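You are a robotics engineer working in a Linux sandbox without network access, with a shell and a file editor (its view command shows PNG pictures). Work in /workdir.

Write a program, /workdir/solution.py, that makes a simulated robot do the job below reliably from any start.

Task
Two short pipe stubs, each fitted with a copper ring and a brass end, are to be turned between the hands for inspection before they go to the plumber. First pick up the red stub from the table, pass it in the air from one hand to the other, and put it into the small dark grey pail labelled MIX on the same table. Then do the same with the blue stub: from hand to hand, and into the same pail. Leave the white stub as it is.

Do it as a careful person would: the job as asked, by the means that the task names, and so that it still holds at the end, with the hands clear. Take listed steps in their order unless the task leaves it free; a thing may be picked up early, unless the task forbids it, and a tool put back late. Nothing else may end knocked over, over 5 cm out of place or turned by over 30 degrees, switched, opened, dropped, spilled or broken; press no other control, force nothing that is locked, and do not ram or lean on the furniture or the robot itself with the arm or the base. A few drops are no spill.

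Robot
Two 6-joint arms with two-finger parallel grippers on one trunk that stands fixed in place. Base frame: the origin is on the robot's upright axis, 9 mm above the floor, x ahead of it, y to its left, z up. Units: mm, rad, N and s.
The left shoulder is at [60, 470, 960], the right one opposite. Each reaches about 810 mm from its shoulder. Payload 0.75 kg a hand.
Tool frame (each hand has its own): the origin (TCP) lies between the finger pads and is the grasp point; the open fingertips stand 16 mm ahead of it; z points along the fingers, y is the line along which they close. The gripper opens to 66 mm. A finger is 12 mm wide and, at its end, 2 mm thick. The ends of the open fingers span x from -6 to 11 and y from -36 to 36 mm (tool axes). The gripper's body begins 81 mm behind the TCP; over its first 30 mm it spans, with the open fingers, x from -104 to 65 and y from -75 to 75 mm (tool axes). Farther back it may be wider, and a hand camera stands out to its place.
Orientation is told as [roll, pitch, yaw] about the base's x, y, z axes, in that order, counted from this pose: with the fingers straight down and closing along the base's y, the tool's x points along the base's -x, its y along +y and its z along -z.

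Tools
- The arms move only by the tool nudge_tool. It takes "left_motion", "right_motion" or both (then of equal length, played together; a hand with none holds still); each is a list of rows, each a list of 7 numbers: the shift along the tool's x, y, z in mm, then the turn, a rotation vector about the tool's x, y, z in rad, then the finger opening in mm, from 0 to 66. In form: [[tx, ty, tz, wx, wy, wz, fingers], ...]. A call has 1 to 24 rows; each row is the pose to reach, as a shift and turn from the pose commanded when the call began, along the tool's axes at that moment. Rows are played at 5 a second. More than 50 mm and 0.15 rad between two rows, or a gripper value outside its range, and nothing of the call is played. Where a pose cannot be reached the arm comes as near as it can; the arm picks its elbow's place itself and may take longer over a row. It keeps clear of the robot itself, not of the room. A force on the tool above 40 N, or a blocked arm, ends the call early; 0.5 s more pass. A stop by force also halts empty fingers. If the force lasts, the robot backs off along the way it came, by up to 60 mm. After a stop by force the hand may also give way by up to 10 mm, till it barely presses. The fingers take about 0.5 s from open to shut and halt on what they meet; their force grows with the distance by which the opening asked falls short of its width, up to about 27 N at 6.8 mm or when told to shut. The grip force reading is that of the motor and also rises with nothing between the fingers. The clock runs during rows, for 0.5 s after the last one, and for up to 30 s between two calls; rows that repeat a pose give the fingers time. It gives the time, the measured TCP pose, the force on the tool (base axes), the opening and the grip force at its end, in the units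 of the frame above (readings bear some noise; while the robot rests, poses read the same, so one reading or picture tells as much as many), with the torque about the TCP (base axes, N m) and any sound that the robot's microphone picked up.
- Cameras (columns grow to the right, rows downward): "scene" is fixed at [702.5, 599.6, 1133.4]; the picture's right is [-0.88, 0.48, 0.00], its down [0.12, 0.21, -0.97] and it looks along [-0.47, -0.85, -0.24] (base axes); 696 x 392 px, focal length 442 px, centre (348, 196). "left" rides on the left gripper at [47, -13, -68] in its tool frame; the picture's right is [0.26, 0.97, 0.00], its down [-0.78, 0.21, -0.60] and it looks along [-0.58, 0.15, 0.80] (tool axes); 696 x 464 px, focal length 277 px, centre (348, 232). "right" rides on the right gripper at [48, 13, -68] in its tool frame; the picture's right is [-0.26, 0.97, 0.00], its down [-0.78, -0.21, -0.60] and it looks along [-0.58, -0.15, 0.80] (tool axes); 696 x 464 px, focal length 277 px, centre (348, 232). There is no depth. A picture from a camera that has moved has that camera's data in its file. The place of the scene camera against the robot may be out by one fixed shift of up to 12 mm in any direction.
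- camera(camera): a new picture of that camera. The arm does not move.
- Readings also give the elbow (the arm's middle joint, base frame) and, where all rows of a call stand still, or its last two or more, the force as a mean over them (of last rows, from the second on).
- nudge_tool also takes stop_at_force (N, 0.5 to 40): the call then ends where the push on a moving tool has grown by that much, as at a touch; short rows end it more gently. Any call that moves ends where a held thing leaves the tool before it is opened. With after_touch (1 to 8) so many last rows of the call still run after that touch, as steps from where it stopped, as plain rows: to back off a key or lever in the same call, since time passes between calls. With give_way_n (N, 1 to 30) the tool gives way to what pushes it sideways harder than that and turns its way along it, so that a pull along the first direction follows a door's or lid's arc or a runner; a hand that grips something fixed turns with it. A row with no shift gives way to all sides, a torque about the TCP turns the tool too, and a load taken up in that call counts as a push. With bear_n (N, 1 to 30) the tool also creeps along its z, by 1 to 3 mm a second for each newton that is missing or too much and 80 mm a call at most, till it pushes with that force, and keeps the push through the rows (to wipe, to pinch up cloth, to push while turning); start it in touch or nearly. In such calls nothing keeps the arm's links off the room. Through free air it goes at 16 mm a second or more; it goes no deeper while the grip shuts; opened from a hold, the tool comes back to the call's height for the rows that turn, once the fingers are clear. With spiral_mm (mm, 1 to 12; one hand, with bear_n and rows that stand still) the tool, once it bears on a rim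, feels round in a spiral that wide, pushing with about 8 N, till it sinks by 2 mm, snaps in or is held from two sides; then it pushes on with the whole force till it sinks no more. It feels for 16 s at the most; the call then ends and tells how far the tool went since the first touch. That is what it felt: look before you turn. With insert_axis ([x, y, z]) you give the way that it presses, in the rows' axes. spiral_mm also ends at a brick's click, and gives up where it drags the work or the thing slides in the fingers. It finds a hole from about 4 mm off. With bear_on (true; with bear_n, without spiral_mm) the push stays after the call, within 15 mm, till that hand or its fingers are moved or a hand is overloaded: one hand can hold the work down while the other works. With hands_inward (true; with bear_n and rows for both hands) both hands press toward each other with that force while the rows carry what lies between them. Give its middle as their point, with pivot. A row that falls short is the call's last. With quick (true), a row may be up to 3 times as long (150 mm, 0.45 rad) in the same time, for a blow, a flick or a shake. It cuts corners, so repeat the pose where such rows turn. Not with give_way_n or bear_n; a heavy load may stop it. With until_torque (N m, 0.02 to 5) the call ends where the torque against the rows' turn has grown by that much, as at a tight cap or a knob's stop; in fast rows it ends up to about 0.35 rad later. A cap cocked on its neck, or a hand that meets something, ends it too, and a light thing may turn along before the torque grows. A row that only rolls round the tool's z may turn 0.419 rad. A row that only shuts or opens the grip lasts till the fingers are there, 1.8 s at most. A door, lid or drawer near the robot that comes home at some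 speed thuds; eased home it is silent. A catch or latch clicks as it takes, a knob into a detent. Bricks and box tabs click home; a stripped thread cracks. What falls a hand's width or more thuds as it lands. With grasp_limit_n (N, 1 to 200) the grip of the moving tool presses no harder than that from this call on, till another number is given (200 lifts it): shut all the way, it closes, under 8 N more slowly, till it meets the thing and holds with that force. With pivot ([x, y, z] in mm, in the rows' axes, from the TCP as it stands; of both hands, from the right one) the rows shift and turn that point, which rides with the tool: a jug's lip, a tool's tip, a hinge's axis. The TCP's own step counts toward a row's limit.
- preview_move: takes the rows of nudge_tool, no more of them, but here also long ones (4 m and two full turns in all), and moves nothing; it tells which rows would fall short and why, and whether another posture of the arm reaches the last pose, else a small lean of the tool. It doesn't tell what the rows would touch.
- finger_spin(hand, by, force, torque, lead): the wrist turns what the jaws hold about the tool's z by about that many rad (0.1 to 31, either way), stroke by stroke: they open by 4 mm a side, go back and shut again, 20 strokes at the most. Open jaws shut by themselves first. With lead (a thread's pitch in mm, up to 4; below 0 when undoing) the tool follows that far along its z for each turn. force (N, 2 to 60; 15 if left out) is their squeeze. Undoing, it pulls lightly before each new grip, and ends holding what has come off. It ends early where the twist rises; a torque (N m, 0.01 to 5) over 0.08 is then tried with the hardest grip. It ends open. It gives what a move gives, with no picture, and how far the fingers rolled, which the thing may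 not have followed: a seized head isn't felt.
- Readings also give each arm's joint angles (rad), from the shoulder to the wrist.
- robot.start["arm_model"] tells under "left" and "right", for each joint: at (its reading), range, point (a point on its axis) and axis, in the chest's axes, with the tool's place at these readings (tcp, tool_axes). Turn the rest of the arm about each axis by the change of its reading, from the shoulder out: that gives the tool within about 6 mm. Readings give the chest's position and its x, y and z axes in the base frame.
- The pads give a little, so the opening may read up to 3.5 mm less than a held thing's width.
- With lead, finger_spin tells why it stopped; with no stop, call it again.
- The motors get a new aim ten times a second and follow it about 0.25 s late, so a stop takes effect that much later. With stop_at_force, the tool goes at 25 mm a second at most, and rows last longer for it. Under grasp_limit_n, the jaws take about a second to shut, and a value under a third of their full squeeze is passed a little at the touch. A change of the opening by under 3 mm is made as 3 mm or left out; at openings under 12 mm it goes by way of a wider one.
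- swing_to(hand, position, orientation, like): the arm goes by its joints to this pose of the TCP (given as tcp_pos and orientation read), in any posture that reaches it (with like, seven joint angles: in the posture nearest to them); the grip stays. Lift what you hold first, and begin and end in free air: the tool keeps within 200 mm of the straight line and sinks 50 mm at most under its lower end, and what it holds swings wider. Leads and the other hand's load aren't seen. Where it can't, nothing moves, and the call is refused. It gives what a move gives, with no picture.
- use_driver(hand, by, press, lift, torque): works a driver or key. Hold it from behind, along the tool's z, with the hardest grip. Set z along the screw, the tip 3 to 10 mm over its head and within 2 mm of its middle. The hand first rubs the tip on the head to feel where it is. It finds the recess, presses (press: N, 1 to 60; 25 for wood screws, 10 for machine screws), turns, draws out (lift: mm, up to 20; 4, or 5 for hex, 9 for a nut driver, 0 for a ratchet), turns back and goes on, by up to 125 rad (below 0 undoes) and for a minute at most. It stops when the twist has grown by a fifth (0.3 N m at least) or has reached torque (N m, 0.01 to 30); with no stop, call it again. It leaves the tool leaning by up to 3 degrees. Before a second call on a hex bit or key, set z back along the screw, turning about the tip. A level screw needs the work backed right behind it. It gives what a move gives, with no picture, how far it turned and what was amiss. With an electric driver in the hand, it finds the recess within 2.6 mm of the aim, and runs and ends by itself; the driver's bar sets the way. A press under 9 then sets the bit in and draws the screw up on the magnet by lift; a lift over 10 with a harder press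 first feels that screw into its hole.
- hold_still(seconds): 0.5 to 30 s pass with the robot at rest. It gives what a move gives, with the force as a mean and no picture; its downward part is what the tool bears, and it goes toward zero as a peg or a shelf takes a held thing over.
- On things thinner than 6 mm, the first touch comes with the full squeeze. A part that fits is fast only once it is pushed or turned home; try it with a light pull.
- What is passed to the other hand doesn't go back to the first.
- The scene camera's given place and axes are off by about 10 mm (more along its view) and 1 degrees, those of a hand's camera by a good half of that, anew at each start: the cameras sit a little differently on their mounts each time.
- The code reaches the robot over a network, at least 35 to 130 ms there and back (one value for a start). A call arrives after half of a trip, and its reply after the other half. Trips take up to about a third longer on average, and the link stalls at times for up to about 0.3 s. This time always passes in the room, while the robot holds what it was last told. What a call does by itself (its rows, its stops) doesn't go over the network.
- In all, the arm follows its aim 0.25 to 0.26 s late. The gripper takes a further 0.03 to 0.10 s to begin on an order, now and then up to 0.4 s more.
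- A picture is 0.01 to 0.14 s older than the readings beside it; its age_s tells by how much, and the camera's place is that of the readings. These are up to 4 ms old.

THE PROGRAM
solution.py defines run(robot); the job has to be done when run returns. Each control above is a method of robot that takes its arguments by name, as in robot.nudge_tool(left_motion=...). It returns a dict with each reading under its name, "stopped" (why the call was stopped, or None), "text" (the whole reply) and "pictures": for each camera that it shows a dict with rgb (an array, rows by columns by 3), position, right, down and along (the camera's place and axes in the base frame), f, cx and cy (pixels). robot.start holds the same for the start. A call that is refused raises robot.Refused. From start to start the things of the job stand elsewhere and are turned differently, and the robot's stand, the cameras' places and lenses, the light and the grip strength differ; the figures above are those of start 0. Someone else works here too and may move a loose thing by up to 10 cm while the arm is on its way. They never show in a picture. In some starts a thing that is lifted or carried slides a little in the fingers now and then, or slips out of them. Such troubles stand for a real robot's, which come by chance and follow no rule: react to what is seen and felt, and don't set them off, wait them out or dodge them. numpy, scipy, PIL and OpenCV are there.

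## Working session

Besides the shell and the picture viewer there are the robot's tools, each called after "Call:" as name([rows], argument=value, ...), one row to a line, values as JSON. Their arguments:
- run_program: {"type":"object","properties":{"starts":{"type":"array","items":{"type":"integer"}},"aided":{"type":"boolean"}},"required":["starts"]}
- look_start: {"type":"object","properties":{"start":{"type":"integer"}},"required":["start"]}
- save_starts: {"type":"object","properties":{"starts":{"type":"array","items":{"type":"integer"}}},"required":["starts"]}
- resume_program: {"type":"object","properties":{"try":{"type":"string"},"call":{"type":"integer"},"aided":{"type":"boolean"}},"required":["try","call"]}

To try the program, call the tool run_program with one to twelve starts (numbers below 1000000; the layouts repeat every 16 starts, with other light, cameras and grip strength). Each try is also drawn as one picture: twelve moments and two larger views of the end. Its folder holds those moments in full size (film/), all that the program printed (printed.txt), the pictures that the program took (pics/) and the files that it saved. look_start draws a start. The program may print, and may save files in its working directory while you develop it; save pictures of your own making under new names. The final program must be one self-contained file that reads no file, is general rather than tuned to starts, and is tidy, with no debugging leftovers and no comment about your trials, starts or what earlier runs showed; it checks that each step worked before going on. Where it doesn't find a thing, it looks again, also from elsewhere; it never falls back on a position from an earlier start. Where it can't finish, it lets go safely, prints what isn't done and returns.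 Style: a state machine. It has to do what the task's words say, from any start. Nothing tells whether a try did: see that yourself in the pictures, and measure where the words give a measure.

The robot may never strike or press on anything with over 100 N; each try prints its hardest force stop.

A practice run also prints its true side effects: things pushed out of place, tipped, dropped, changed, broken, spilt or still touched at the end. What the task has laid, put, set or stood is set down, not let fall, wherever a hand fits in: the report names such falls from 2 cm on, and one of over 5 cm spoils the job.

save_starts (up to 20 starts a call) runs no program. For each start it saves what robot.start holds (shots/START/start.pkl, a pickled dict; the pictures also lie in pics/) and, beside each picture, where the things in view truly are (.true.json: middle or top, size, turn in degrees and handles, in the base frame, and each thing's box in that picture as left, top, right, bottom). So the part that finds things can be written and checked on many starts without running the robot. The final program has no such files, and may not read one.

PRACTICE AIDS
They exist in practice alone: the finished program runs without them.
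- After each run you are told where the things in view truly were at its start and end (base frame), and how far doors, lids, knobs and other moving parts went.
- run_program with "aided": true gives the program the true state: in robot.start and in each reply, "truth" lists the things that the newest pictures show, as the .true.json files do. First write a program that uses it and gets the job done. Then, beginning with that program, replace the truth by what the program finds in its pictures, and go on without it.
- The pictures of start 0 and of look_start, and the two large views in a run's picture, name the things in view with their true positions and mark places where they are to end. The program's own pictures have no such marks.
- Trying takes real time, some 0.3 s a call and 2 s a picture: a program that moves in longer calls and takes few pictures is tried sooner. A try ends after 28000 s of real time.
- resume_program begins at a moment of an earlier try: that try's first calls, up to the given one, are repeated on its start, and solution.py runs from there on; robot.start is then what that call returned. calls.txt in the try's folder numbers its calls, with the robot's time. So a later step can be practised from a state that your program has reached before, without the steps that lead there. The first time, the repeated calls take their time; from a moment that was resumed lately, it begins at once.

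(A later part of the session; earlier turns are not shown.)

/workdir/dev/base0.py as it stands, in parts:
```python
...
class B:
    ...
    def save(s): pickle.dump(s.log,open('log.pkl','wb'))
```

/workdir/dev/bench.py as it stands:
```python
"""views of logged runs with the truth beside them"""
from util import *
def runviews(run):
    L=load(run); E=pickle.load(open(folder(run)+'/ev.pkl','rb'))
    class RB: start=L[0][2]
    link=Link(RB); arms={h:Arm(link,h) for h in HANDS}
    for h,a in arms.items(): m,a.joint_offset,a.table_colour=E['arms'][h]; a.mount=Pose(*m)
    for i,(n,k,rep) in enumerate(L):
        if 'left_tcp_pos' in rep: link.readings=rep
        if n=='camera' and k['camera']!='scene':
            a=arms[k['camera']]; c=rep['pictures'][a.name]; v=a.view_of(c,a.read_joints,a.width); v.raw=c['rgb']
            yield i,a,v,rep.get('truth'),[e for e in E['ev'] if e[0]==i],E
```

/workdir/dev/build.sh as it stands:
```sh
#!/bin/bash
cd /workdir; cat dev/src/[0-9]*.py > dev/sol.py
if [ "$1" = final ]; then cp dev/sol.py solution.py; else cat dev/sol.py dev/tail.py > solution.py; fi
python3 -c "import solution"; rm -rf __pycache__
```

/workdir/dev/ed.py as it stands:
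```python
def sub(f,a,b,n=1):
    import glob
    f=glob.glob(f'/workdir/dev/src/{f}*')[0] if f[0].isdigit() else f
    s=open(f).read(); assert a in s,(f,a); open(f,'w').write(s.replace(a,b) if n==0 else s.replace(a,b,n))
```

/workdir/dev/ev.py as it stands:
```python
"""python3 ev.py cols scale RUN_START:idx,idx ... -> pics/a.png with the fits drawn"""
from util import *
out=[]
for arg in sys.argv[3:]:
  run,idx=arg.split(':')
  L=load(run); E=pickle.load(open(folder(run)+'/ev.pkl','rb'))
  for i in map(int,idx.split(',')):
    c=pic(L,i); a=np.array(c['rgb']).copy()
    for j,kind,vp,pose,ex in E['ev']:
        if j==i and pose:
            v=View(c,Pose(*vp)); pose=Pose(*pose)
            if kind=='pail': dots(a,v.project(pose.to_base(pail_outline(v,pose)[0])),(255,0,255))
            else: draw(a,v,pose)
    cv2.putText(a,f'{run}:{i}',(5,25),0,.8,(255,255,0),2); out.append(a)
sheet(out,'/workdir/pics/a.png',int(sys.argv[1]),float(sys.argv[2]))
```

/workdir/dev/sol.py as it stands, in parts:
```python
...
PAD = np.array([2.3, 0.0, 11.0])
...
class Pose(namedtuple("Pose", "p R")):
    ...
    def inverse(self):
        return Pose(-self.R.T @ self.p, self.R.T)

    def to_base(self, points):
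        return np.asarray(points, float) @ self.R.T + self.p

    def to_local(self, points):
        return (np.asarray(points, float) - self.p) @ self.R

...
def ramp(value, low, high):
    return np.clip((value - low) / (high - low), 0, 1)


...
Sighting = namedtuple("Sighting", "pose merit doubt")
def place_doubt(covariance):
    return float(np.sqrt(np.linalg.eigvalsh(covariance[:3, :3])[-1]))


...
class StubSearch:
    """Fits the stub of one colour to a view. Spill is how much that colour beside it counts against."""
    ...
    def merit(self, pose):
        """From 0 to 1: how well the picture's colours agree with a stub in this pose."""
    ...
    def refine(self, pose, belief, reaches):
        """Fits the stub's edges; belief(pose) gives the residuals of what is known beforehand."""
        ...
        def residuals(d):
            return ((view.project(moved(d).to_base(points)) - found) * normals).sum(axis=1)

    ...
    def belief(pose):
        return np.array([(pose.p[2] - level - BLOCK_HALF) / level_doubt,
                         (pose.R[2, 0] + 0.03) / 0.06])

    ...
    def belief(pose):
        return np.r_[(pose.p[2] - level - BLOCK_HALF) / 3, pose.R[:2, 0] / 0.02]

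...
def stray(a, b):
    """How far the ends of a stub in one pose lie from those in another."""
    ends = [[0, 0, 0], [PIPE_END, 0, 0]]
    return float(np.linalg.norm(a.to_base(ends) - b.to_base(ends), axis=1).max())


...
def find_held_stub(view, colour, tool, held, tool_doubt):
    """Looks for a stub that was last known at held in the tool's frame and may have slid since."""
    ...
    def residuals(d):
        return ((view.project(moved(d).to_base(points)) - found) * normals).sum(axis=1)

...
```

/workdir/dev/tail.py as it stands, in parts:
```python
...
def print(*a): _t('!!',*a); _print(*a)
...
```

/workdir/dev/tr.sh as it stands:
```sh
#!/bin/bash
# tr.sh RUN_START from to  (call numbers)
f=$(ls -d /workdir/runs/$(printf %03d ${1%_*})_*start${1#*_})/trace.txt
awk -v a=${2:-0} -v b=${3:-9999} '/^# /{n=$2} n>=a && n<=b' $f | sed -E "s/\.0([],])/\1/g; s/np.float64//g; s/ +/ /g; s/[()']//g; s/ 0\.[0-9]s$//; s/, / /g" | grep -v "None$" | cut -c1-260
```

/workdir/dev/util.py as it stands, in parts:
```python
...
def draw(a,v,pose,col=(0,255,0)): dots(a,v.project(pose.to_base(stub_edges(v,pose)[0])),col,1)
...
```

Call:
run_program(starts=[7,9,11,12,14,15], aided=true)

```text
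start 7: the program ran to its end; ended at 229 s after 117 calls; force stops 0; side effects: none; picture: runs/010_start7/film.png
truly, at the start (base frame, mm): pipe stub with ring middle [416.0, 95.0, 780.0], turned 78.0 degrees; mixing pail middle [550.0, 36.0, 832.0], turned -94.0 degrees; pipe stub with ring middle [350.0, 65.0, 780.0], turned 86.0 degrees; socket case right catch middle [329.0, 337.0, 826.0], turned to 0.0 degrees (shut 0.0, open 80.0); large wrench socket middle [366.0, 329.0, 789.0], turned -95.0 degrees; socket case lid middle [420.0, 415.0, 842.0], turned to -0.0 degrees (shut 0.0, open 100.0); pipe stub with ring middle [390.0, -71.0, 780.0], turned -90.0 degrees; socket case middle [422.0, 415.0, 800.0], turned -90.0 degrees; socket case left catch middle [329.0, 493.0, 826.0], turned to 0.0 degrees (shut 0.0, open 80.0)
truly, at the end (base frame, mm): pipe stub with ring middle [553.0, 48.0, 830.0], turned -68.0 degrees; mixing pail middle [550.0, 36.0, 832.0], turned -94.0 degrees; pipe stub with ring middle [529.0, 15.0, 830.0], turned -68.0 degrees; socket case right catch middle [329.0, 337.0, 826.0], turned to 0.0 degrees (shut 0.0, open 80.0); socket case lid middle [420.0, 415.0, 842.0], turned to -0.0 degrees (shut 0.0, open 100.0); pipe stub with ring middle [390.0, -71.0, 780.0], turned -90.0 degrees; socket case left catch middle [329.0, 493.0, 826.0], turned to 0.0 degrees (shut 0.0, open 80.0); socket case middle [422.0, 415.0, 800.0], turned -90.0 degrees
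truly, parts that move: socket case right catch turns from 0 (shut) to 80 (open) degrees: 0 at the start, 0 to 0 on the way, 0 at the end; socket case lid turns from 0 (shut) to 100 (open) degrees: -0 at the start, -0 to -0 on the way, -0 at the end; socket case left catch turns from 0 (shut) to 80 (open) degrees: 0 at the start, 0 to 0 on the way, 0 at the end; marking case lid turns from 0 (shut) to 100 (open) degrees: -0 at the start, -0 to -0 on the way, -0 at the end; marking case left catch turns from 0 (shut) to 80 (open) degrees: 0 at the start, 0 to 0 on the way, 0 at the end

start 9: the program ran to its end; ended at 264 s after 156 calls; force stops 0; side effects: none; picture: runs/010_start9/film.png
truly, at the start (base frame, mm): pipe stub with ring middle [374.0, 65.0, 773.0], turned -96.0 degrees; mixing pail middle [472.0, 2.0, 826.0], turned -95.0 degrees; pipe stub with ring middle [310.0, 21.0, 773.0], turned -96.0 degrees; socket case right catch middle [293.0, 282.0, 820.0], turned to 0.0 degrees (shut 0.0, open 80.0); pipe stub with ring middle [314.0, -130.0, 773.0], turned -96.0 degrees; socket case lid middle [391.0, 351.0, 836.0], turned to -0.0 degrees (shut 0.0, open 100.0); socket case middle [393.0, 351.0, 793.0], turned -96.0 degrees; socket case left catch middle [308.0, 438.0, 820.0], turned to 0.0 degrees (shut 0.0, open 80.0)
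truly, at the end (base frame, mm): pipe stub with ring middle [500.0, 12.0, 824.0], turned -113.0 degrees; mixing pail middle [472.0, 2.0, 826.0], turned -95.0 degrees; pipe stub with ring middle [463.0, 2.0, 824.0], turned -113.0 degrees; socket case right catch middle [293.0, 282.0, 820.0], turned to 0.0 degrees (shut 0.0, open 80.0); socket case lid middle [391.0, 351.0, 836.0], turned to -0.0 degrees (shut 0.0, open 100.0); pipe stub with ring middle [314.0, -130.0, 773.0], turned -96.0 degrees; socket case middle [393.0, 351.0, 793.0], turned -96.0 degrees
truly, parts that move: socket case right catch turns from 0 (shut) to 80 (open) degrees: 0 at the start, 0 to 0 on the way, 0 at the end; socket case lid turns from 0 (shut) to 100 (open) degrees: -0 at the start, -0 to -0 on the way, -0 at the end; socket case left catch turns from 0 (shut) to 80 (open) degrees: 0 at the start, 0 to 0 on the way, 0 at the end; marking case lid turns from 0 (shut) to 100 (open) degrees: -0 at the start, -0 to -0 on the way, -0 at the end; marking case left catch turns from 0 (shut) to 80 (open) degrees: 0 at the start, 0 to 0 on the way, 0 at the end; marking case right catch turns from 0 (shut) to 80 (open) degrees: 0 at the start, 0 to 0 on the way, 0 at the end
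PICK_UP: the left hand didn't get through: stopped in row 8 (left hand): the held thing left the tool; the commanded pose is now the measured one
SET_DOWN: the red stub has slid in the fingers

start 11: the program ran to its end; ended at 226 s after 134 calls; force stops 0; side effects: none; picture: runs/010_start11/film.png
truly, at the start (base frame, mm): pipe stub with ring middle [375.0, 38.0, 773.0], turned 89.0 degrees; mixing pail middle [508.0, -27.0, 825.0], turned -91.0 degrees; pipe stub with ring middle [330.0, 21.0, 773.0], turned -90.0 degrees; socket case right catch middle [285.0, 279.0, 819.0], turned to 0.0 degrees (shut 0.0, open 80.0); pipe stub with ring middle [351.0, -128.0, 773.0], turned -90.0 degrees; socket case lid middle [376.0, 358.0, 835.0], turned to -0.0 degrees (shut 0.0, open 100.0); socket case middle [378.0, 358.0, 793.0], turned -90.0 degrees; socket case left catch middle [284.0, 435.0, 819.0], turned to 0.0 degrees (shut 0.0, open 80.0)
truly, at the end (base frame, mm): pipe stub with ring middle [533.0, -17.0, 823.0], turned -109.0 degrees; mixing pail middle [508.0, -27.0, 825.0], turned -91.0 degrees; pipe stub with ring middle [494.0, -38.0, 823.0], turned -109.0 degrees; socket case right catch middle [285.0, 279.0, 819.0], turned to 0.0 degrees (shut 0.0, open 80.0); socket case lid middle [376.0, 358.0, 835.0], turned to -0.0 degrees (shut 0.0, open 100.0); socket case left catch middle [284.0, 435.0, 819.0], turned to 0.0 degrees (shut 0.0, open 80.0); pipe stub with ring middle [351.0, -128.0, 773.0], turned -90.0 degrees; socket case middle [378.0, 358.0, 793.0], turned -90.0 degrees
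truly, parts that move: socket case right catch turns from 0 (shut) to 80 (open) degrees: 0 at the start, 0 to 0 on the way, 0 at the end; socket case lid turns from 0 (shut) to 100 (open) degrees: -0 at the start, -0 to -0 on the way, -0 at the end; socket case left catch turns from 0 (shut) to 80 (open) degrees: 0 at the start, 0 to 0 on the way, 0 at the end; marking case lid turns from 0 (shut) to 100 (open) degrees: -0 at the start, -0 to -0 on the way, -0 at the end; marking case left catch turns from 0 (shut) to 80 (open) degrees: 0 at the start, 0 to 0 on the way, 0 at the end
APPROACH: the red stub is no longer where it was

start 12: the program ran to its end; ended at 218 s after 114 calls; force stops 0; side effects: none; picture: runs/010_start12/film.png
truly, at the start (base frame, mm): pipe stub with ring middle [337.0, 99.0, 761.0], turned -87.0 degrees; mixing pail middle [457.0, 15.0, 814.0], turned -165.0 degrees; pipe stub with ring middle [290.0, 36.0, 761.0], turned 107.0 degrees; socket case lid middle [310.0, 384.0, 824.0], turned to -0.0 degrees (shut 0.0, open 100.0); socket case right catch middle [223.0, 301.0, 808.0], turned to 0.0 degrees (shut 0.0, open 80.0); large wrench socket middle [291.0, 298.0, 770.0], turned -90.0 degrees; large wrench socket middle [261.0, 295.0, 770.0], turned -91.0 degrees; pipe stub with ring middle [308.0, -103.0, 761.0], turned -87.0 degrees; socket case middle [311.0, 384.0, 781.0], turned -87.0 degrees; socket case left catch middle [214.0, 457.0, 808.0], turned to 0.0 degrees (shut 0.0, open 80.0); marking case lid middle [660.0, 273.0, 834.0], turned to -0.0 degrees (shut 0.0, open 100.0); marking case middle [658.0, 273.0, 786.0], turned 93.0 degrees
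truly, at the end (base frame, mm): pipe stub with ring middle [463.0, 16.0, 812.0], turned 117.0 degrees; mixing pail middle [457.0, 15.0, 814.0], turned -165.0 degrees; pipe stub with ring middle [434.0, -13.0, 812.0], turned 117.0 degrees; socket case right catch middle [223.0, 301.0, 808.0], turned to 0.0 degrees (shut 0.0, open 80.0); socket case lid middle [310.0, 384.0, 824.0], turned to -0.0 degrees (shut 0.0, open 100.0); pipe stub with ring middle [308.0, -103.0, 761.0], turned -87.0 degrees; socket case left catch middle [214.0, 457.0, 808.0], turned to 0.0 degrees (shut 0.0, open 80.0); socket case middle [311.0, 384.0, 781.0], turned -87.0 degrees
truly, parts that move: socket case lid turns from 0 (shut) to 100 (open) degrees: -0 at the start, -0 to -0 on the way, -0 at the end; socket case right catch turns from 0 (shut) to 80 (open) degrees: 0 at the start, 0 to 0 on the way, 0 at the end; socket case left catch turns from 0 (shut) to 80 (open) degrees: 0 at the start, 0 to 0 on the way, 0 at the end; marking case lid turns from 0 (shut) to 100 (open) degrees: -0 at the start, -0 to -0 on the way, -0 at the end; marking case left catch turns from 0 (shut) to 80 (open) degrees: 0 at the start, 0 to 0 on the way, 0 at the end; marking case right catch turns from 0 (shut) to 80 (open) degrees: 0 at the start, 0 to 0 on the way, 0 at the end

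start 14: the program ran to its end; ended at 228 s after 134 calls; force stops 0; side effects: none; picture: runs/010_start14/film.png
truly, at the start (base frame, mm): pipe stub with ring middle [443.0, 55.0, 767.0], turned 72.0 degrees; mixing pail middle [536.0, -116.0, 819.0], turned 68.0 degrees; pipe stub with ring middle [369.0, 27.0, 767.0], turned -107.0 degrees; socket case right catch middle [324.0, 293.0, 813.0], turned to 0.0 degrees (shut 0.0, open 80.0); socket case lid middle [412.0, 374.0, 829.0], turned to -0.0 degrees (shut 0.0, open 100.0); pipe stub with ring middle [402.0, -113.0, 767.0], turned -88.0 degrees; socket case middle [414.0, 374.0, 787.0], turned -88.0 degrees; socket case left catch middle [318.0, 449.0, 813.0], turned to 0.0 degrees (shut 0.0, open 80.0)
truly, at the end (base frame, mm): pipe stub with ring middle [562.0, -115.0, 817.0], turned 78.0 degrees; mixing pail middle [536.0, -116.0, 819.0], turned 68.0 degrees; pipe stub with ring middle [511.0, -134.0, 817.0], turned 50.0 degrees; socket case right catch middle [324.0, 293.0, 813.0], turned to 0.0 degrees (shut 0.0, open 80.0); socket case lid middle [412.0, 374.0, 829.0], turned to -0.0 degrees (shut 0.0, open 100.0); socket case left catch middle [318.0, 449.0, 813.0], turned to 0.0 degrees (shut 0.0, open 80.0); pipe stub with ring middle [402.0, -114.0, 767.0], turned -88.0 degrees; socket case middle [414.0, 374.0, 787.0], turned -88.0 degrees
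truly, parts that move: socket case right catch turns from 0 (shut) to 80 (open) degrees: 0 at the start, 0 to 0 on the way, 0 at the end; socket case lid turns from 0 (shut) to 100 (open) degrees: -0 at the start, -0 to -0 on the way, -0 at the end; socket case left catch turns from 0 (shut) to 80 (open) degrees: 0 at the start, 0 to 0 on the way, 0 at the end; marking case lid turns from 0 (shut) to 100 (open) degrees: -0 at the start, -0 to -0 on the way, -0 at the end; marking case left catch turns from 0 (shut) to 80 (open) degrees: 0 at the start, 0 to 0 on the way, 0 at the end
PICK_UP: the left hand didn't get through: stopped in row 11 (left hand): the held thing left the tool; the commanded pose is now the measured one

start 15: the program ran to its end; ended at 222 s after 125 calls; force stops 0; side effects: none; picture: runs/010_start15/film.png
truly, at the start (base frame, mm): pipe stub with ring middle [409.0, 179.0, 762.0], turned -86.0 degrees; mixing pail middle [490.0, 13.0, 815.0], turned 106.0 degrees; pipe stub with ring middle [344.0, 106.0, 762.0], turned -119.0 degrees; socket case right catch middle [292.0, 380.0, 809.0], turned to 0.0 degrees (shut 0.0, open 80.0); pipe stub with ring middle [382.0, -23.0, 762.0], turned -86.0 degrees; socket case lid middle [378.0, 464.0, 825.0], turned to -0.0 degrees (shut 0.0, open 100.0); socket case middle [379.0, 464.0, 782.0], turned -86.0 degrees; socket case left catch middle [281.0, 535.0, 809.0], turned to 0.0 degrees (shut 0.0, open 80.0)
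truly, at the end (base frame, mm): pipe stub with ring middle [508.0, 30.0, 813.0], turned 121.0 degrees; mixing pail middle [490.0, 13.0, 815.0], turned 106.0 degrees; pipe stub with ring middle [480.0, 5.0, 813.0], turned 121.0 degrees; socket case right catch middle [292.0, 380.0, 809.0], turned to 0.0 degrees (shut 0.0, open 80.0); socket case lid middle [378.0, 464.0, 825.0], turned to -0.0 degrees (shut 0.0, open 100.0); pipe stub with ring middle [382.0, -23.0, 762.0], turned -86.0 degrees; socket case left catch middle [281.0, 535.0, 809.0], turned to 0.0 degrees (shut 0.0, open 80.0); socket case middle [379.0, 464.0, 782.0], turned -86.0 degrees
truly, parts that move: socket case right catch turns from 0 (shut) to 80 (open) degrees: 0 at the start, 0 to 0 on the way, 0 at the end; socket case lid turns from 0 (shut) to 100 (open) degrees: -0 at the start, -0 to -0 on the way, -0 at the end; socket case left catch turns from 0 (shut) to 80 (open) degrees: 0 at the start, 0 to 0 on the way, 0 at the end; marking case lid turns from 0 (shut) to 100 (open) degrees: -0 at the start, -0 to -0 on the way, -0 at the end; marking case left catch turns from 0 (shut) to 80 (open) degrees: 0 at the start, 0 to 0 on the way, 0 at the end
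APPROACH: the red stub is no longer where it was
```

```bash
cd /workdir/dev; cat > around.sh <<'E'
#!/bin/bash
# around.sh RUN_START before after
bash /workdir/dev/tr.sh $1 | grep -B${2:-8} -A${3:-0} '^!!' | sed -E 's/mixi/M/; s/pipe //g; s/find_//' | cut -c1-170
E
for r in 10_9 10_11 10_15 10_14; do echo "=== $r"; bash around.sh $r 11; done
```

```text
=== 10_9
 lying_stub blue [302.7 12.7 769.7] ax [11.6 99.3 -2.3] m0.66 d1.6
 lying_stub white [ 311.8 -134.2 774.3] ax [ 9.8 99.5 0.2] m0.72 d5.5
# 35 cam right [[374 65 773] -96 2 M [472 2 826] -95 0 [310 21 773] -96 2 [314 -130 773] -96 2]
 pail [468.7 -3.7 889.6] m0.88 d1.3
# 36 left 5 t 71.8 F [-10.2 11.1 6.4] w 46.1 65.9 
 slide_to [372.2 63.5 787.5] err [ 0.8 0.6 -0.6] [ 0.1 -0.  -0.5]
== PICK_UP
# 37 cam left [[374 65 773] -96 2 M [472 2 826] -95 0 [310 21 773] -96 2 [314 -130 773] -96 2]
 held_stub [372.3 62.2 775.3] ax [ 9.7 99.5 -0.8] m0.97 d0.1 pad [42.7 0. 0.7] -> [42.9 0.2 1.6] pitch 150 -> 149
# 38 left 2 t 73.6 F [-5 6.6 3.8] w 19.1 65.9 
# 39 left 16 t 76.2 F [3.8 -3.1 0.7] w 0.0 65.9 stopped in row 8 left hand: the held thing left the tool; the commanded pose is now the measured one 
!! PICK_UP: the left hand didnt get through: stopped in row 8 left hand: the held thing left the tool; the commanded pose is now the measured one
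--
# 81 cam left [[476 -2 958] 52 91 M [472 2 826] -95 0 [310 21 773] -96 2 [314 -130 773] -96 2]
 pail [466.3 1.1 890.9] m0.89 d1.3
== SET_DOWN
# 82 right 3 t 141.2 F [-14.7 -17 -3.4] w 65.9 15.1 
 slide_to [ 465.6 -20.1 1011.7] err [-1.2 1.2 -4.1] [-0.3 0.2 -0.1]
# 83 right 7 t 143.2 F [-17.3 -18.6 -5.5] w 65.9 15.1 
 slide_to [472.4 -12.3 963.9] err [-0.1 0.5 -2.9] [ 0.1 0.5 -0.1]
# 84 cam left [[486 3 910] 49 91 M [472 2 826] -95 0 [310 21 773] -96 2 [314 -130 773] -96 2]
 pail [466.2 1.2 890.9] m0.90 d1.3
# 85 cam right [[486 4 910] 49 91 M [472 2 826] -95 0 [310 21 773] -96 2 [314 -130 773] -96 2]
 held_stub [479.4 -2.7 916.4] ax [-23.8 -25.1 93.8] m0.97 d0.6 pad [84.8 0.5 -3.5] -> [80.1 1.3 4.6] pitch 68 -> 78
!! SET_DOWN: the red stub has slid in the fingers
=== 10_11
 lying_stub red [383.6 38.2 774.5] ax [ -2.6 -100. -0.9] m0.88 d0.6
 lying_stub blue [338.3 22.8 776.4] ax [ 0. 100. -0.3] m0.97 d2.5
 lying_stub white [ 359.5 -133.9 775.6] ax [ -0.5 100. 1.2] m0.73 d3.6
# 32 cam right [[375 38 773] 89 2 M [508 -27 825] -91 0 [330 21 773] -90 2 [351 -128 773] -90 2]
 pail [516.7 -22.8 889.5] m0.88 d1.4
# 33 left 6 t 66.8 F [2.6 -3.6 4.8] w 46.0 66.0 
 slide_to [384.7 80.1 813.5] err [-0.5 -0.4 -1.1] [ 0.1 0.1 -0.1]
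# 34 cam left [[436 105 773] 89 1 M [508 -27 825] -91 0 [330 21 773] -90 2 [351 -128 773] -90 2]
 lying_stub red [443.5 107.4 778.7] ax [ -2.8 -100. 1.2] m0.91 d0.7
 lying_stub blue [338.2 22.7 775.8] ax [ 0.5 100. -2.3] m0.92 d3.4
 lying_stub white [ 359.6 -127.3 777.3] ax [ -0.6 100. -0.9] m0.68 d3.1
!! APPROACH: the red stub is no longer where it was
=== 10_15
# 29 left 9 t 63.9 F [0.2 1.4 6] w 45.9 65.9 
 slide_to [410.9 163.1 846.6] err [-0.8 -1.6 1.2] [0.  0.3 0.3]
# 30 cam left [[409 179 762] -86 2 M [490 13 815] 106 0 [344 106 762] -119 2 [382 -23 762] -86 2]
 lying_stub red [409.8 183.3 766.9] ax [-7.2 99.7 -3.6] m0.93 d0.5
 lying_stub blue [345.3 109.5 768.2] ax [49. 87.2 0.3] m0.95 d0.4
# 31 cam right [[409 179 762] -86 2 M [490 13 815] 106 0 [344 106 762] -119 2 [382 -23 762] -86 2]
 pail [490.1 16.7 883.4] m0.97 d1.3
# 32 left 6 t 66.2 F [-9.9 8.7 5] w 45.9 65.9 
 slide_to [412.1 151.6 805.8] err [ 1.4 -1.5 2.7] [0.2 0.2 0. ]
# 33 cam left [[479 162 763] -87 1 M [490 13 815] 106 0 [344 106 762] -119 2 [382 -23 762] -86 2]
 lying_stub blue [345.2 108.8 767.9] ax [48.7 87.3 -0.8] m0.93 d0.8
!! APPROACH: the red stub is no longer where it was
=== 10_14
 lying_stub blue [368.8 28.5 768.8] ax [29. 95.7 -2.4] m0.94 d0.3
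 lying_stub white [ 399.9 -111. 775.3] ax [-3.4 99.9 -3. ] m0.81 d1.9
# 79 cam right [[562 -115 817] 113 90 M [536 -116 819] 68 0 [369 27 767] -107 2 [402 -113 767] -88 2]
 pail [ 530.8 -114.7 885.7] m1.00 d1.1
# 80 left 5 t 138.1 F [-9.2 14.5 3.9] w 45.9 66.0 
 slide_to [357.  -10.3 778.5] err [ 0.1 0.8 -1.1] [ 0.2 0.  -0.2]
== PICK_UP
# 81 cam left [[562 -115 817] 113 90 M [536 -116 819] 68 0 [369 27 767] -107 2 [402 -113 767] -88 2]
 held_stub [368.5 29.2 768.5] ax [29.2 95.7 -0.3] m0.94 d0.2 pad [-0.3 0. -1.3] -> [-1. -0.6 -0. ] pitch 15 -> 17
# 82 left 2 t 139.5 F [-11.1 16.7 3] w 21.1 66.0 
# 83 left 16 t 142.6 F [-1.9 2 -0.6] w 0.0 66.0 stopped in row 11 left hand: the held thing left the tool; the commanded pose is now the measured one 
!! PICK_UP: the left hand didnt get through: stopped in row 11 left hand: the held thing left the tool; the commanded pose is now the measured one
```

```bash
cd /workdir/dev; bash tr.sh 10_9 70 100 | grep -A1 "cam right" | grep -v "^--" | sed -E 's/mixi.*//; s/pipe //g; s/find_//' | cut -c1-170; python3 ev.py 2 0.75 10_9:78,80,85,88
```

```text
# 78 cam right [[344 43 977] 121 78 
 held_stub [341.4 39.4 979. ] ax [ 26.2 -47.1 84.2] m0.94 d0.4 pad [86.4 -0. -0.6] -> [86.8 0.4 -5.4] pitch 68 -> 68
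# 80 cam right [[476 -2 958] 52 91 
 held_stub [471.9 -6.4 961. ] ax [-17.1 -21.2 96.2] m0.96 d0.4 pad [86.8 0.4 -5.4] -> [84.8 0.5 -3.5] pitch 68 -> 68
# 85 cam right [[486 4 910] 49 91 
 held_stub [479.4 -2.7 916.4] ax [-23.8 -25.1 93.8] m0.97 d0.6 pad [84.8 0.5 -3.5] -> [80.1 1.3 4.6] pitch 68 -> 78
# 88 cam right [[426 2 995] 64 73 
 held_stub [ 423.1 -2.3 1005.1] ax [-27.2 -46.8 84.1] m0.95 d0.5 pad [80.1 1.3 4.6] -> [79.6 1.3 6.6] pitch 78 -> 78
# 89 cam right [[426 2 996] 64 73 
 held_stub [ 423.1 -2.2 1005.5] ax [-27.2 -46.5 84.3] m0.96 d0.5 pad [79.6 1.3 6.6] -> [79.2 1.4 7. ] pitch 78 -> 79
# 91 cam right [[481 -12 958] 5 101 
 held_stub [477.6 -16.4 961.8] ax [-32.7 -8.9 94.1] m0.97 d0.6 pad [79.2 1.4 7. ] -> [83.9 0.7 -1.3] pitch 79 -> 72
# 94 cam right [[493 -1 958] 62 83 
 held_stub [490.9 -4.4 961.1] ax [-12.8 -18.3 97.5] m0.95 d0.4 pad [83.9 0.7 -1.3] -> [86.4 0.6 -4.6] pitch 72 -> 68
# 99 cam right [[498 2 912] 65 84 
 held_stub [493.7 -1.8 916.1] ax [-11.5 -15.5 98.1] m0.93 d0.4 pad [86.4 0.6 -4.6] -> [84.1 0.9 -2. ] pitch 68 -> 69
```

View /workdir/pics/a.png

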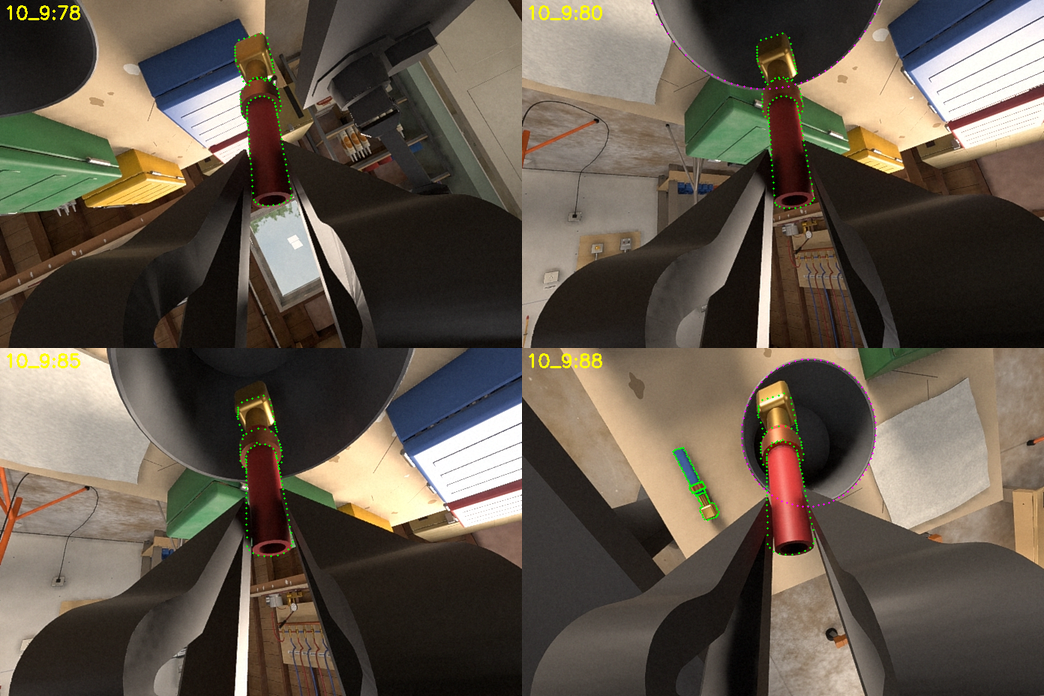

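```bash
cd /workdir/dev; cat > t18.py <<'E'
"""held fits through logged runs; each starts from the grip as first known"""
from bench import *
tot=[]
for run in sys.argv[1:]:
    line=[]; last=None; first=None
    for i,a,v,tr,ev,E in runviews(run):
        for j,kind,vp,pose,ex in ev:
            if kind!='pail' and ex and ex[2]==0:
                if (a.name,kind)!=last: first=Pose(*ex[1]); last=(a.name,kind); line.append('| '+a.name[0]+kind[0])
                r=find_held_stub(v,kind,Pose(*ex[0]),first,0)
                if r:
                    n=Pose(*ex[0]).inverse()@r.pose; d=np.linalg.norm(n.to_base([-11,0,0] if first.to_local(PAD)[0]>60 else [85,0,0])-first.to_base([-11,0,0] if first.to_local(PAD)[0]>60 else [85,0,0]))
                    line.append('%d:%.0f/%.0f'%(i,d,stray(n,first))); tot.append(stray(n,first))
                else: line.append('%d:--'%i); tot.append(99)
    print(run,*line)
print(np.percentile(tot,[50,75,90,97]))
E
python3 t18.py 10_7 10_9 10_11 10_12 10_14 10_15 7_1 7_8
python3 - <<'E'
from bench import *
out=[]
for i,a,v,tr,ev,E in runviews('10_9'):
    if i in (78,85,88):
        S=StubSearch(v,'red'); m=(S.maps[...,[2,1,3]]*255).astype(np.uint8); m[v.free==0]=m[v.free==0]//2+60
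        ex=[e for e in ev if e[1]=='red'][0][4]
        if i==78: held=Pose(*ex[1])
        r=np.array(v.raw).copy(); draw(r,v,Pose(*ex[0])@held)
        out+= [r[:300,270:440],m[:300,270:440]]
from PIL import Image
Image.fromarray(np.hstack(out)).resize((1326,390)).save('../pics/a.png')
E
```

```text
10_7 | lr 43:3/3 46:22/22 | rr 58:1/1 60:4/3 65:2/2 | lb 88:3/3 91:3/3 | rb 103:1/1 105:2/2 110:2/2
10_9 | lr 57:2/2 61:2/3 | rr 78:5/5 80:4/4 85:4/4 88:12/12 89:12/13 91:4/4 94:4/4 99:4/4 | lb 122:4/5 126:2/2 | rb 142:1/1 144:1/1 149:1/1
10_11 | lr 54:5/5 57:2/2 | rr 71:3/3 73:3/3 78:10/9 | lb 102:3/4 106:4/5 | rb 120:4/4 122:14/12 127:3/3
10_12 | lr 39:1/2 43:1/1 | rr 55:2/2 57:3/3 62:2/3 | lb 85:4/5 88:4/5 | rb 100:0/2 102:0/2 107:1/3
10_14 | lr 40:3/3 43:3/3 | rr 55:2/2 57:3/2 62:1/3 | lb 101:2/3 105:3/5 | rb 120:1/1 122:1/1 127:0/2
10_15 | lr 51:2/2 55:2/3 | rr 67:3/3 69:3/4 74:3/3 | lb 96:1/1 99:10/12 | rb 111:1/1 113:1/1 118:5/6
7_1 | lr 41:3/4 45:3/4 | rr 60:22/19 62:22/19 67:22/19 | lb 89:6/9 93:2/5 | rb 107:2/2 109:7/8 114:5/6
7_8 | lr 39:1/1 42:1/1 | rr 56:3/2 58:3/3 63:3/3 | lb 87:6/8 91:1/2 | rb 103:4/5 105:3/3 110:6/8
[ 3.1  4.6  9.1 19. ]
```

View /workdir/pics/a.png

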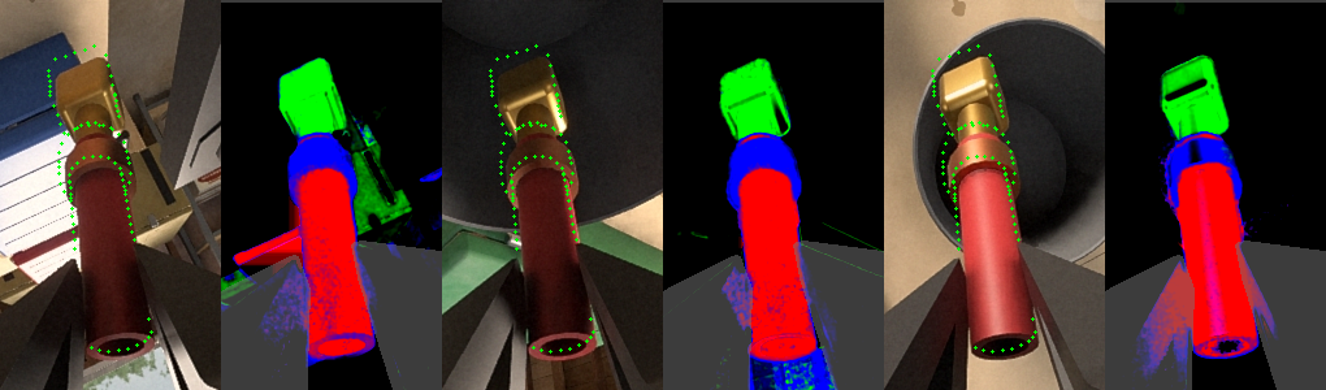

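```bash
cd /workdir/dev; python3 - <<'E'
from ed import sub
sub('30','''        return Sighting(pose, self.merit(pose), place_doubt(covariance))

    def best(self, guesses, belief):
        fits = [self.refine(pose, belief, (7, 6, 4, 3, 2))
                for pose in sorted(guesses, key=self.merit)[-4:]]
        best = max(filter(None, fits), key=lambda fit: fit.merit, default=None)
        best = best and self.refine(best.pose, belief, (2, 1.5, 1, 1))
        return best if best and best.merit > 0.6 else None
''','''        snug = ramp(rise, 0.12, 0.4) * ramp(np.abs(residuals(np.zeros(5))), 3, 1)
        seen = Sighting(pose, self.merit(pose), place_doubt(covariance))
        return seen.merit + 0.5 * snug.mean(), seen

    def best(self, guesses, belief, expected=None):
        """The best fit from the most promising guesses and from the expected pose."""
        starts = sorted(guesses, key=self.merit)[-4:] + ([expected] if expected else [])
        fits = [self.refine(pose, belief, (7, 6, 4, 3, 2, 1.5, 1, 1)) for pose in starts]
        if expected:
            fits.append(self.refine(expected, belief, (3, 3, 2, 1.5, 1, 1)))
        good = [fit for fit in fits if fit and fit[1].merit > 0.6]
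        return max(good, key=lambda fit: fit[0])[1] if good else None
''')
sub('30','''        """Fits the stub's edges; belief(pose) gives the residuals of what is known beforehand."""''','''        """Fits the stub's edges and gives a score and the sighting.

        belief(pose) gives the residuals of what is known beforehand.
        """''')
sub('30','guesses = [expected] if expected else []','guesses = []')
sub('30','''                         (pose.R[2, 0] + 0.03) / 0.06])

    return search.best(guesses, belief)''','''                         (pose.R[2, 0] + 0.03) / 0.06])

    return search.best(guesses, belief, expected)''')
sub('30','''[0.5, 0.05, 0.5]]

    return search.best(guesses, belief)''','''[0.5, 0.05, 0.5]]

    return search.best(guesses, belief, tool @ held)''')
E
bash build.sh; time python3 t18.py 10_7 10_9 10_11 10_12 10_14 10_15 7_1 7_8
```

```text
10_7 | lr 43:3/3 46:2/3 | rr 58:1/1 60:3/3 65:3/3 | lb 88:3/3 91:3/3 | rb 103:1/1 105:8/8 110:2/3
10_9 | lr 57:2/2 61:2/3 | rr 78:5/5 80:4/4 85:4/4 88:5/4 89:5/4 91:4/4 94:4/4 99:4/4 | lb 122:2/2 126:2/2 | rb 142:1/1 144:1/1 149:1/1
10_11 | lr 54:5/6 57:2/2 | rr 71:3/3 73:3/3 78:4/3 | lb 102:3/4 106:3/5 | rb 120:2/2 122:4/4 127:3/3
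10_12 | lr 39:1/2 43:1/1 | rr 55:2/2 57:3/3 62:2/3 | lb 85:4/5 88:4/5 | rb 100:0/2 102:0/2 107:1/3
10_14 | lr 40:3/3 43:3/3 | rr 55:2/2 57:3/2 62:2/2 | lb 101:2/3 105:2/2 | rb 120:1/1 122:1/1 127:0/2
10_15 | lr 51:2/2 55:2/3 | rr 67:3/3 69:3/3 74:3/3 | lb 96:1/1 99:0/0 | rb 111:1/1 113:1/1 118:1/1
7_1 | lr 41:3/4 45:3/4 | rr 60:22/19 62:22/19 67:23/20 | lb 89:6/9 93:2/5 | rb 107:2/2 109:2/2 114:5/6
7_8 | lr 39:1/1 42:1/1 | rr 56:3/2 58:3/3 63:3/3 | lb 87:6/8 91:1/2 | rb 103:3/2 105:3/3 110:2/3
[ 2.7  3.8  4.9 13.6]
real	0m24.733s
user	0m24.653s
sys	0m0.324s
```

```bash
cd /workdir/dev; for r in "10_12 55 70" "10_7 58 74"; do bash tr.sh $r | grep -v "^# [0-9]* left\|slide_to\|lying" | sed -E 's/\] pipe.*//; s/(mixi \[[^]]*\]).*/\1/; s/pipe //g; s/find_//' | cut -c1-150; echo; done
```

```text
# 55 cam right [[308 43 945] 121 37 mixi [457 15 814]
 held_stub [309.3 44.6 949.2] ax [ 40.6 -74.1 53.5] m0.96 d0.4 pad [86.4 -0.6 0. ] -> [86.3 0.9 -0.9] pitch 68 -> 68
 plan_placing right 1.6 [9. 0. 4.] [ 0. 0. 100.] [86.6 85.  92.5 1.8 97.7 -2.3]
# 56 right 15 t 97.3 F [-11.8 -15.5 -2.5] w 65.9 15.5 
# 57 cam right [[458 3 948] 55 91 mixi [457 15 814]
 held_stub [459.6 5.9 952.1] ax [-17. -19.4 96.6] m0.98 d0.5 pad [86.3 0.9 -0.9] -> [88.9 -1. -0.6] pitch 68 -> 67
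 pail [461.4 19.7 879.8] m0.97 d2.1
# 58 cam left [[458 3 948] 55 91 mixi [457 15 814]
 pail [456.6 16.3 881.6] m0.90 d1.2
== SET_DOWN
# 59 right 3 t 98.9 F [-13.3 -16.9 -5.8] w 65.9 15.5 
# 60 right 7 t 100.8 F [-13.9 -17.4 -4.8] w 65.9 15.5 
# 61 cam left [[463 9 902] 61 90 mixi [457 15 814]
 pail [456.8 16. 881.3] m0.91 d1.2
# 62 cam right [[463 9 902] 61 90 mixi [457 15 814]
 held_stub [463.4 9.9 910.6] ax [-18.4 -19.7 96.3] m0.98 d0.5 pad [88.9 -1. -0.6] -> [83.8 5.4 -1.8] pitch 67 -> 73
# 63 right 11 t 104.0 F [-15.4 -22.2 2] w 65.9 15.5 
# 64 right 2 t 105.2 F [5.5 6.4 5.3] w 65.9 30.6 
# 65 right 15 t 108.7 F [14.8 19.7 2.9] w 65.9 30.6 
== CONFIRM
# 66 right 14 t 112.1 F [5.3 6.9 5] w 65.9 65.9 
# 68 cam left [[463 16 812] -121 90 mixi [457 15 814]
 pail [459.5 17.6 876.5] m1.00 d0.5
 stub_in_pail [463.5 20.1 779.7] [ -1.1 -0.3 100. ]
== LOCATE
# 70 cam left [[463 16 812] -121 90 mixi [457 15 814]
 pail [459.7 17.4 876.2] m1.00 d0.5
== CHOOSE
 plan_pick left 0.6 0 0  [ 0.  -0.6 -4.3] 46
 plan_placing right 9.6 [-18.  -27.  5.4] [ 8.8 10.8 99. ] [ 87.8 86.  87.2 0.2 116.5 -0.6] 4.2s
 plan_placing right 11.5 [ 9. 36. 10.] [ -0. -0. 100.] [ 80.8 89.3 88.9 41.6 89.5 -78.5] 4.4s
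 plan_placing right 12.4 [18.  27.  5.4] [ 8.8 10.8 99. ] [ 89.  83.3 105.4 -0.6 59.1 1. ] 3.9s
 plan_pick right 0.2 0 15  [-1.8 0.  -6.6] 46
 plan_placing left 7.2 [ 9. -27. 4.] [ -0. 0. 100.] [ 79.8 87.6 87.4 23.3 107.6 -65.1] 4.3s
 plan_placing left 6.7 [ 0.  -27.  5.9] [ 9.2 -10.4 99. ] [ 77.5 88.1 88.8 36.3 103.4 -70.8] 3.9s
 plan_placing left 11.1 [ 0.  -36.  11.9] [ 9.2 -10.4 99. ] [ 75.1 79.1 112.1 62.3 77.5 -94.3] 5.5s
== APPROACH

# 58 cam right [[300 1 962] 150 29 mixi [550 36 832]
 held_stub [307. -1.2 968.6] ax [ 74.2 -44.4 50.2] m0.97 d0.2 pad [86. -0.9 0.5] -> [86.6 -1. 0.4] pitch 44 -> 44
 plan_placing right 11.5 [ 9. 9. 10.] [ -0. 0. 100.] [79.3 92.5 85.  -0.8 56.6 0.4] 1.0s
# 59 right 17 t 114.1 F [-17.8 -20.1 -3.9] w 66.0 16.0 
# 60 cam right [[550 43 965] 50 93 mixi [550 36 832]
 held_stub [559.3 38.4 970.4] ax [-10.3 -10.3 98.9] m0.97 d0.3 pad [86.6 -1. 0.4] -> [88.2 -1.5 0.9] pitch 44 -> 45
# 61 cam left [[550 43 965] 50 93 mixi [550 36 832]
 pail [558. 33.1 902. ] m0.94 d1.4
== SET_DOWN
# 62 right 3 t 115.8 F [22.7 24.9 2.8] w 66.0 16.0 
# 63 right 6 t 117.5 F [-13 -13.1 -0.4] w 66.0 16.0 
# 64 cam left [[551 44 925] 56 92 mixi [550 36 832]
 pail [557.6 33.3 902.3] m0.95 d1.4
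# 65 cam right [[551 44 925] 56 92 mixi [550 36 832]
 held_stub [560.3 38.7 933.4] ax [-7. -7.6 99.5] m0.96 d0.3 pad [88.2 -1.5 0.9] -> [87.3 -1.2 0.5] pitch 45 -> 45
# 66 right 11 t 120.7 F [-19.6 -20.9 -0.8] w 66.0 16.0 
# 67 right 2 t 122.7 F [-2 -1.1 -0.6] w 66.0 30.3 
# 68 right 15 t 126.3 F [-2.8 -0.7 -9.2] w 66.0 30.3 
== CONFIRM
# 69 right 18 t 130.5 F [7.5 9.3 6.6] w 66.0 66.0 
# 71 cam left [[553 48 830] -94 90 mixi [550 36 832]
 pail [556.8 33.2 900.7] m0.99 d0.6
 stub_in_pail [559.4 45.7 801.2] [ -2.2 1.6 100. ]
== LOCATE
# 73 cam left [[553 48 830] -94 90 mixi [550 36 832]
 pail [556.6 33.2 900.4] m0.98 d0.6
== CHOOSE
 plan_pick left 0 0 0  [ 0.  0.  -7.8] 46
 plan_placing right 26.5 [36.  -9.  20.8] [-33.8 -5.1 94. ] [ 83.8 92.  79.3 -29.8 78.4 14.5] 2.1s
 plan_placing right 16.2 [-18. -18. 16.] [ 0. 0. 100.] [79.2 87.  84.2 -0.  83.5 0. ] 1.7s
 plan_placing right 16.8 [-18.  -18.  17.4] [ 9.8 9.9 99. ] [79.2 88.4 84.4 -0.  75.  0. ] 1.5s
 plan_placing right 28.6 [-18.  -27.  18.8] [19.4 19.6 96.1] [78.1 84.9 96.4 1.4 56.1 -2. ] 1.7s
 plan_pick right 0.8 0 30  [-3.2 0.  -5.5] 46
 plan_placing left 16.2 [27.  -9.  5.4] [-10.4 9.2 99. ] [70.2 90.4 79.2 1.2 92.3 -2.4] 3.4s
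 plan_placing left 10.5 [27. -9. 10.] [ -0. 0. 100.] [70.2 90.9 78.8 1.4 85.1 -2.6] 3.2s
 plan_placing left 15.6 [27.  -9.  17.4] [10.4 -9.2 99. ] [70.2 91.9 77.8 1.7 78.2 -2.7] 2.8s
 plan_placing left 21.7 [ 27.  -18.  19.4] [ -3.3 -24.7 96.8] [ 63.5 92.  85.4 59.9 70.5 -100.1] 2.2s
== APPROACH
```

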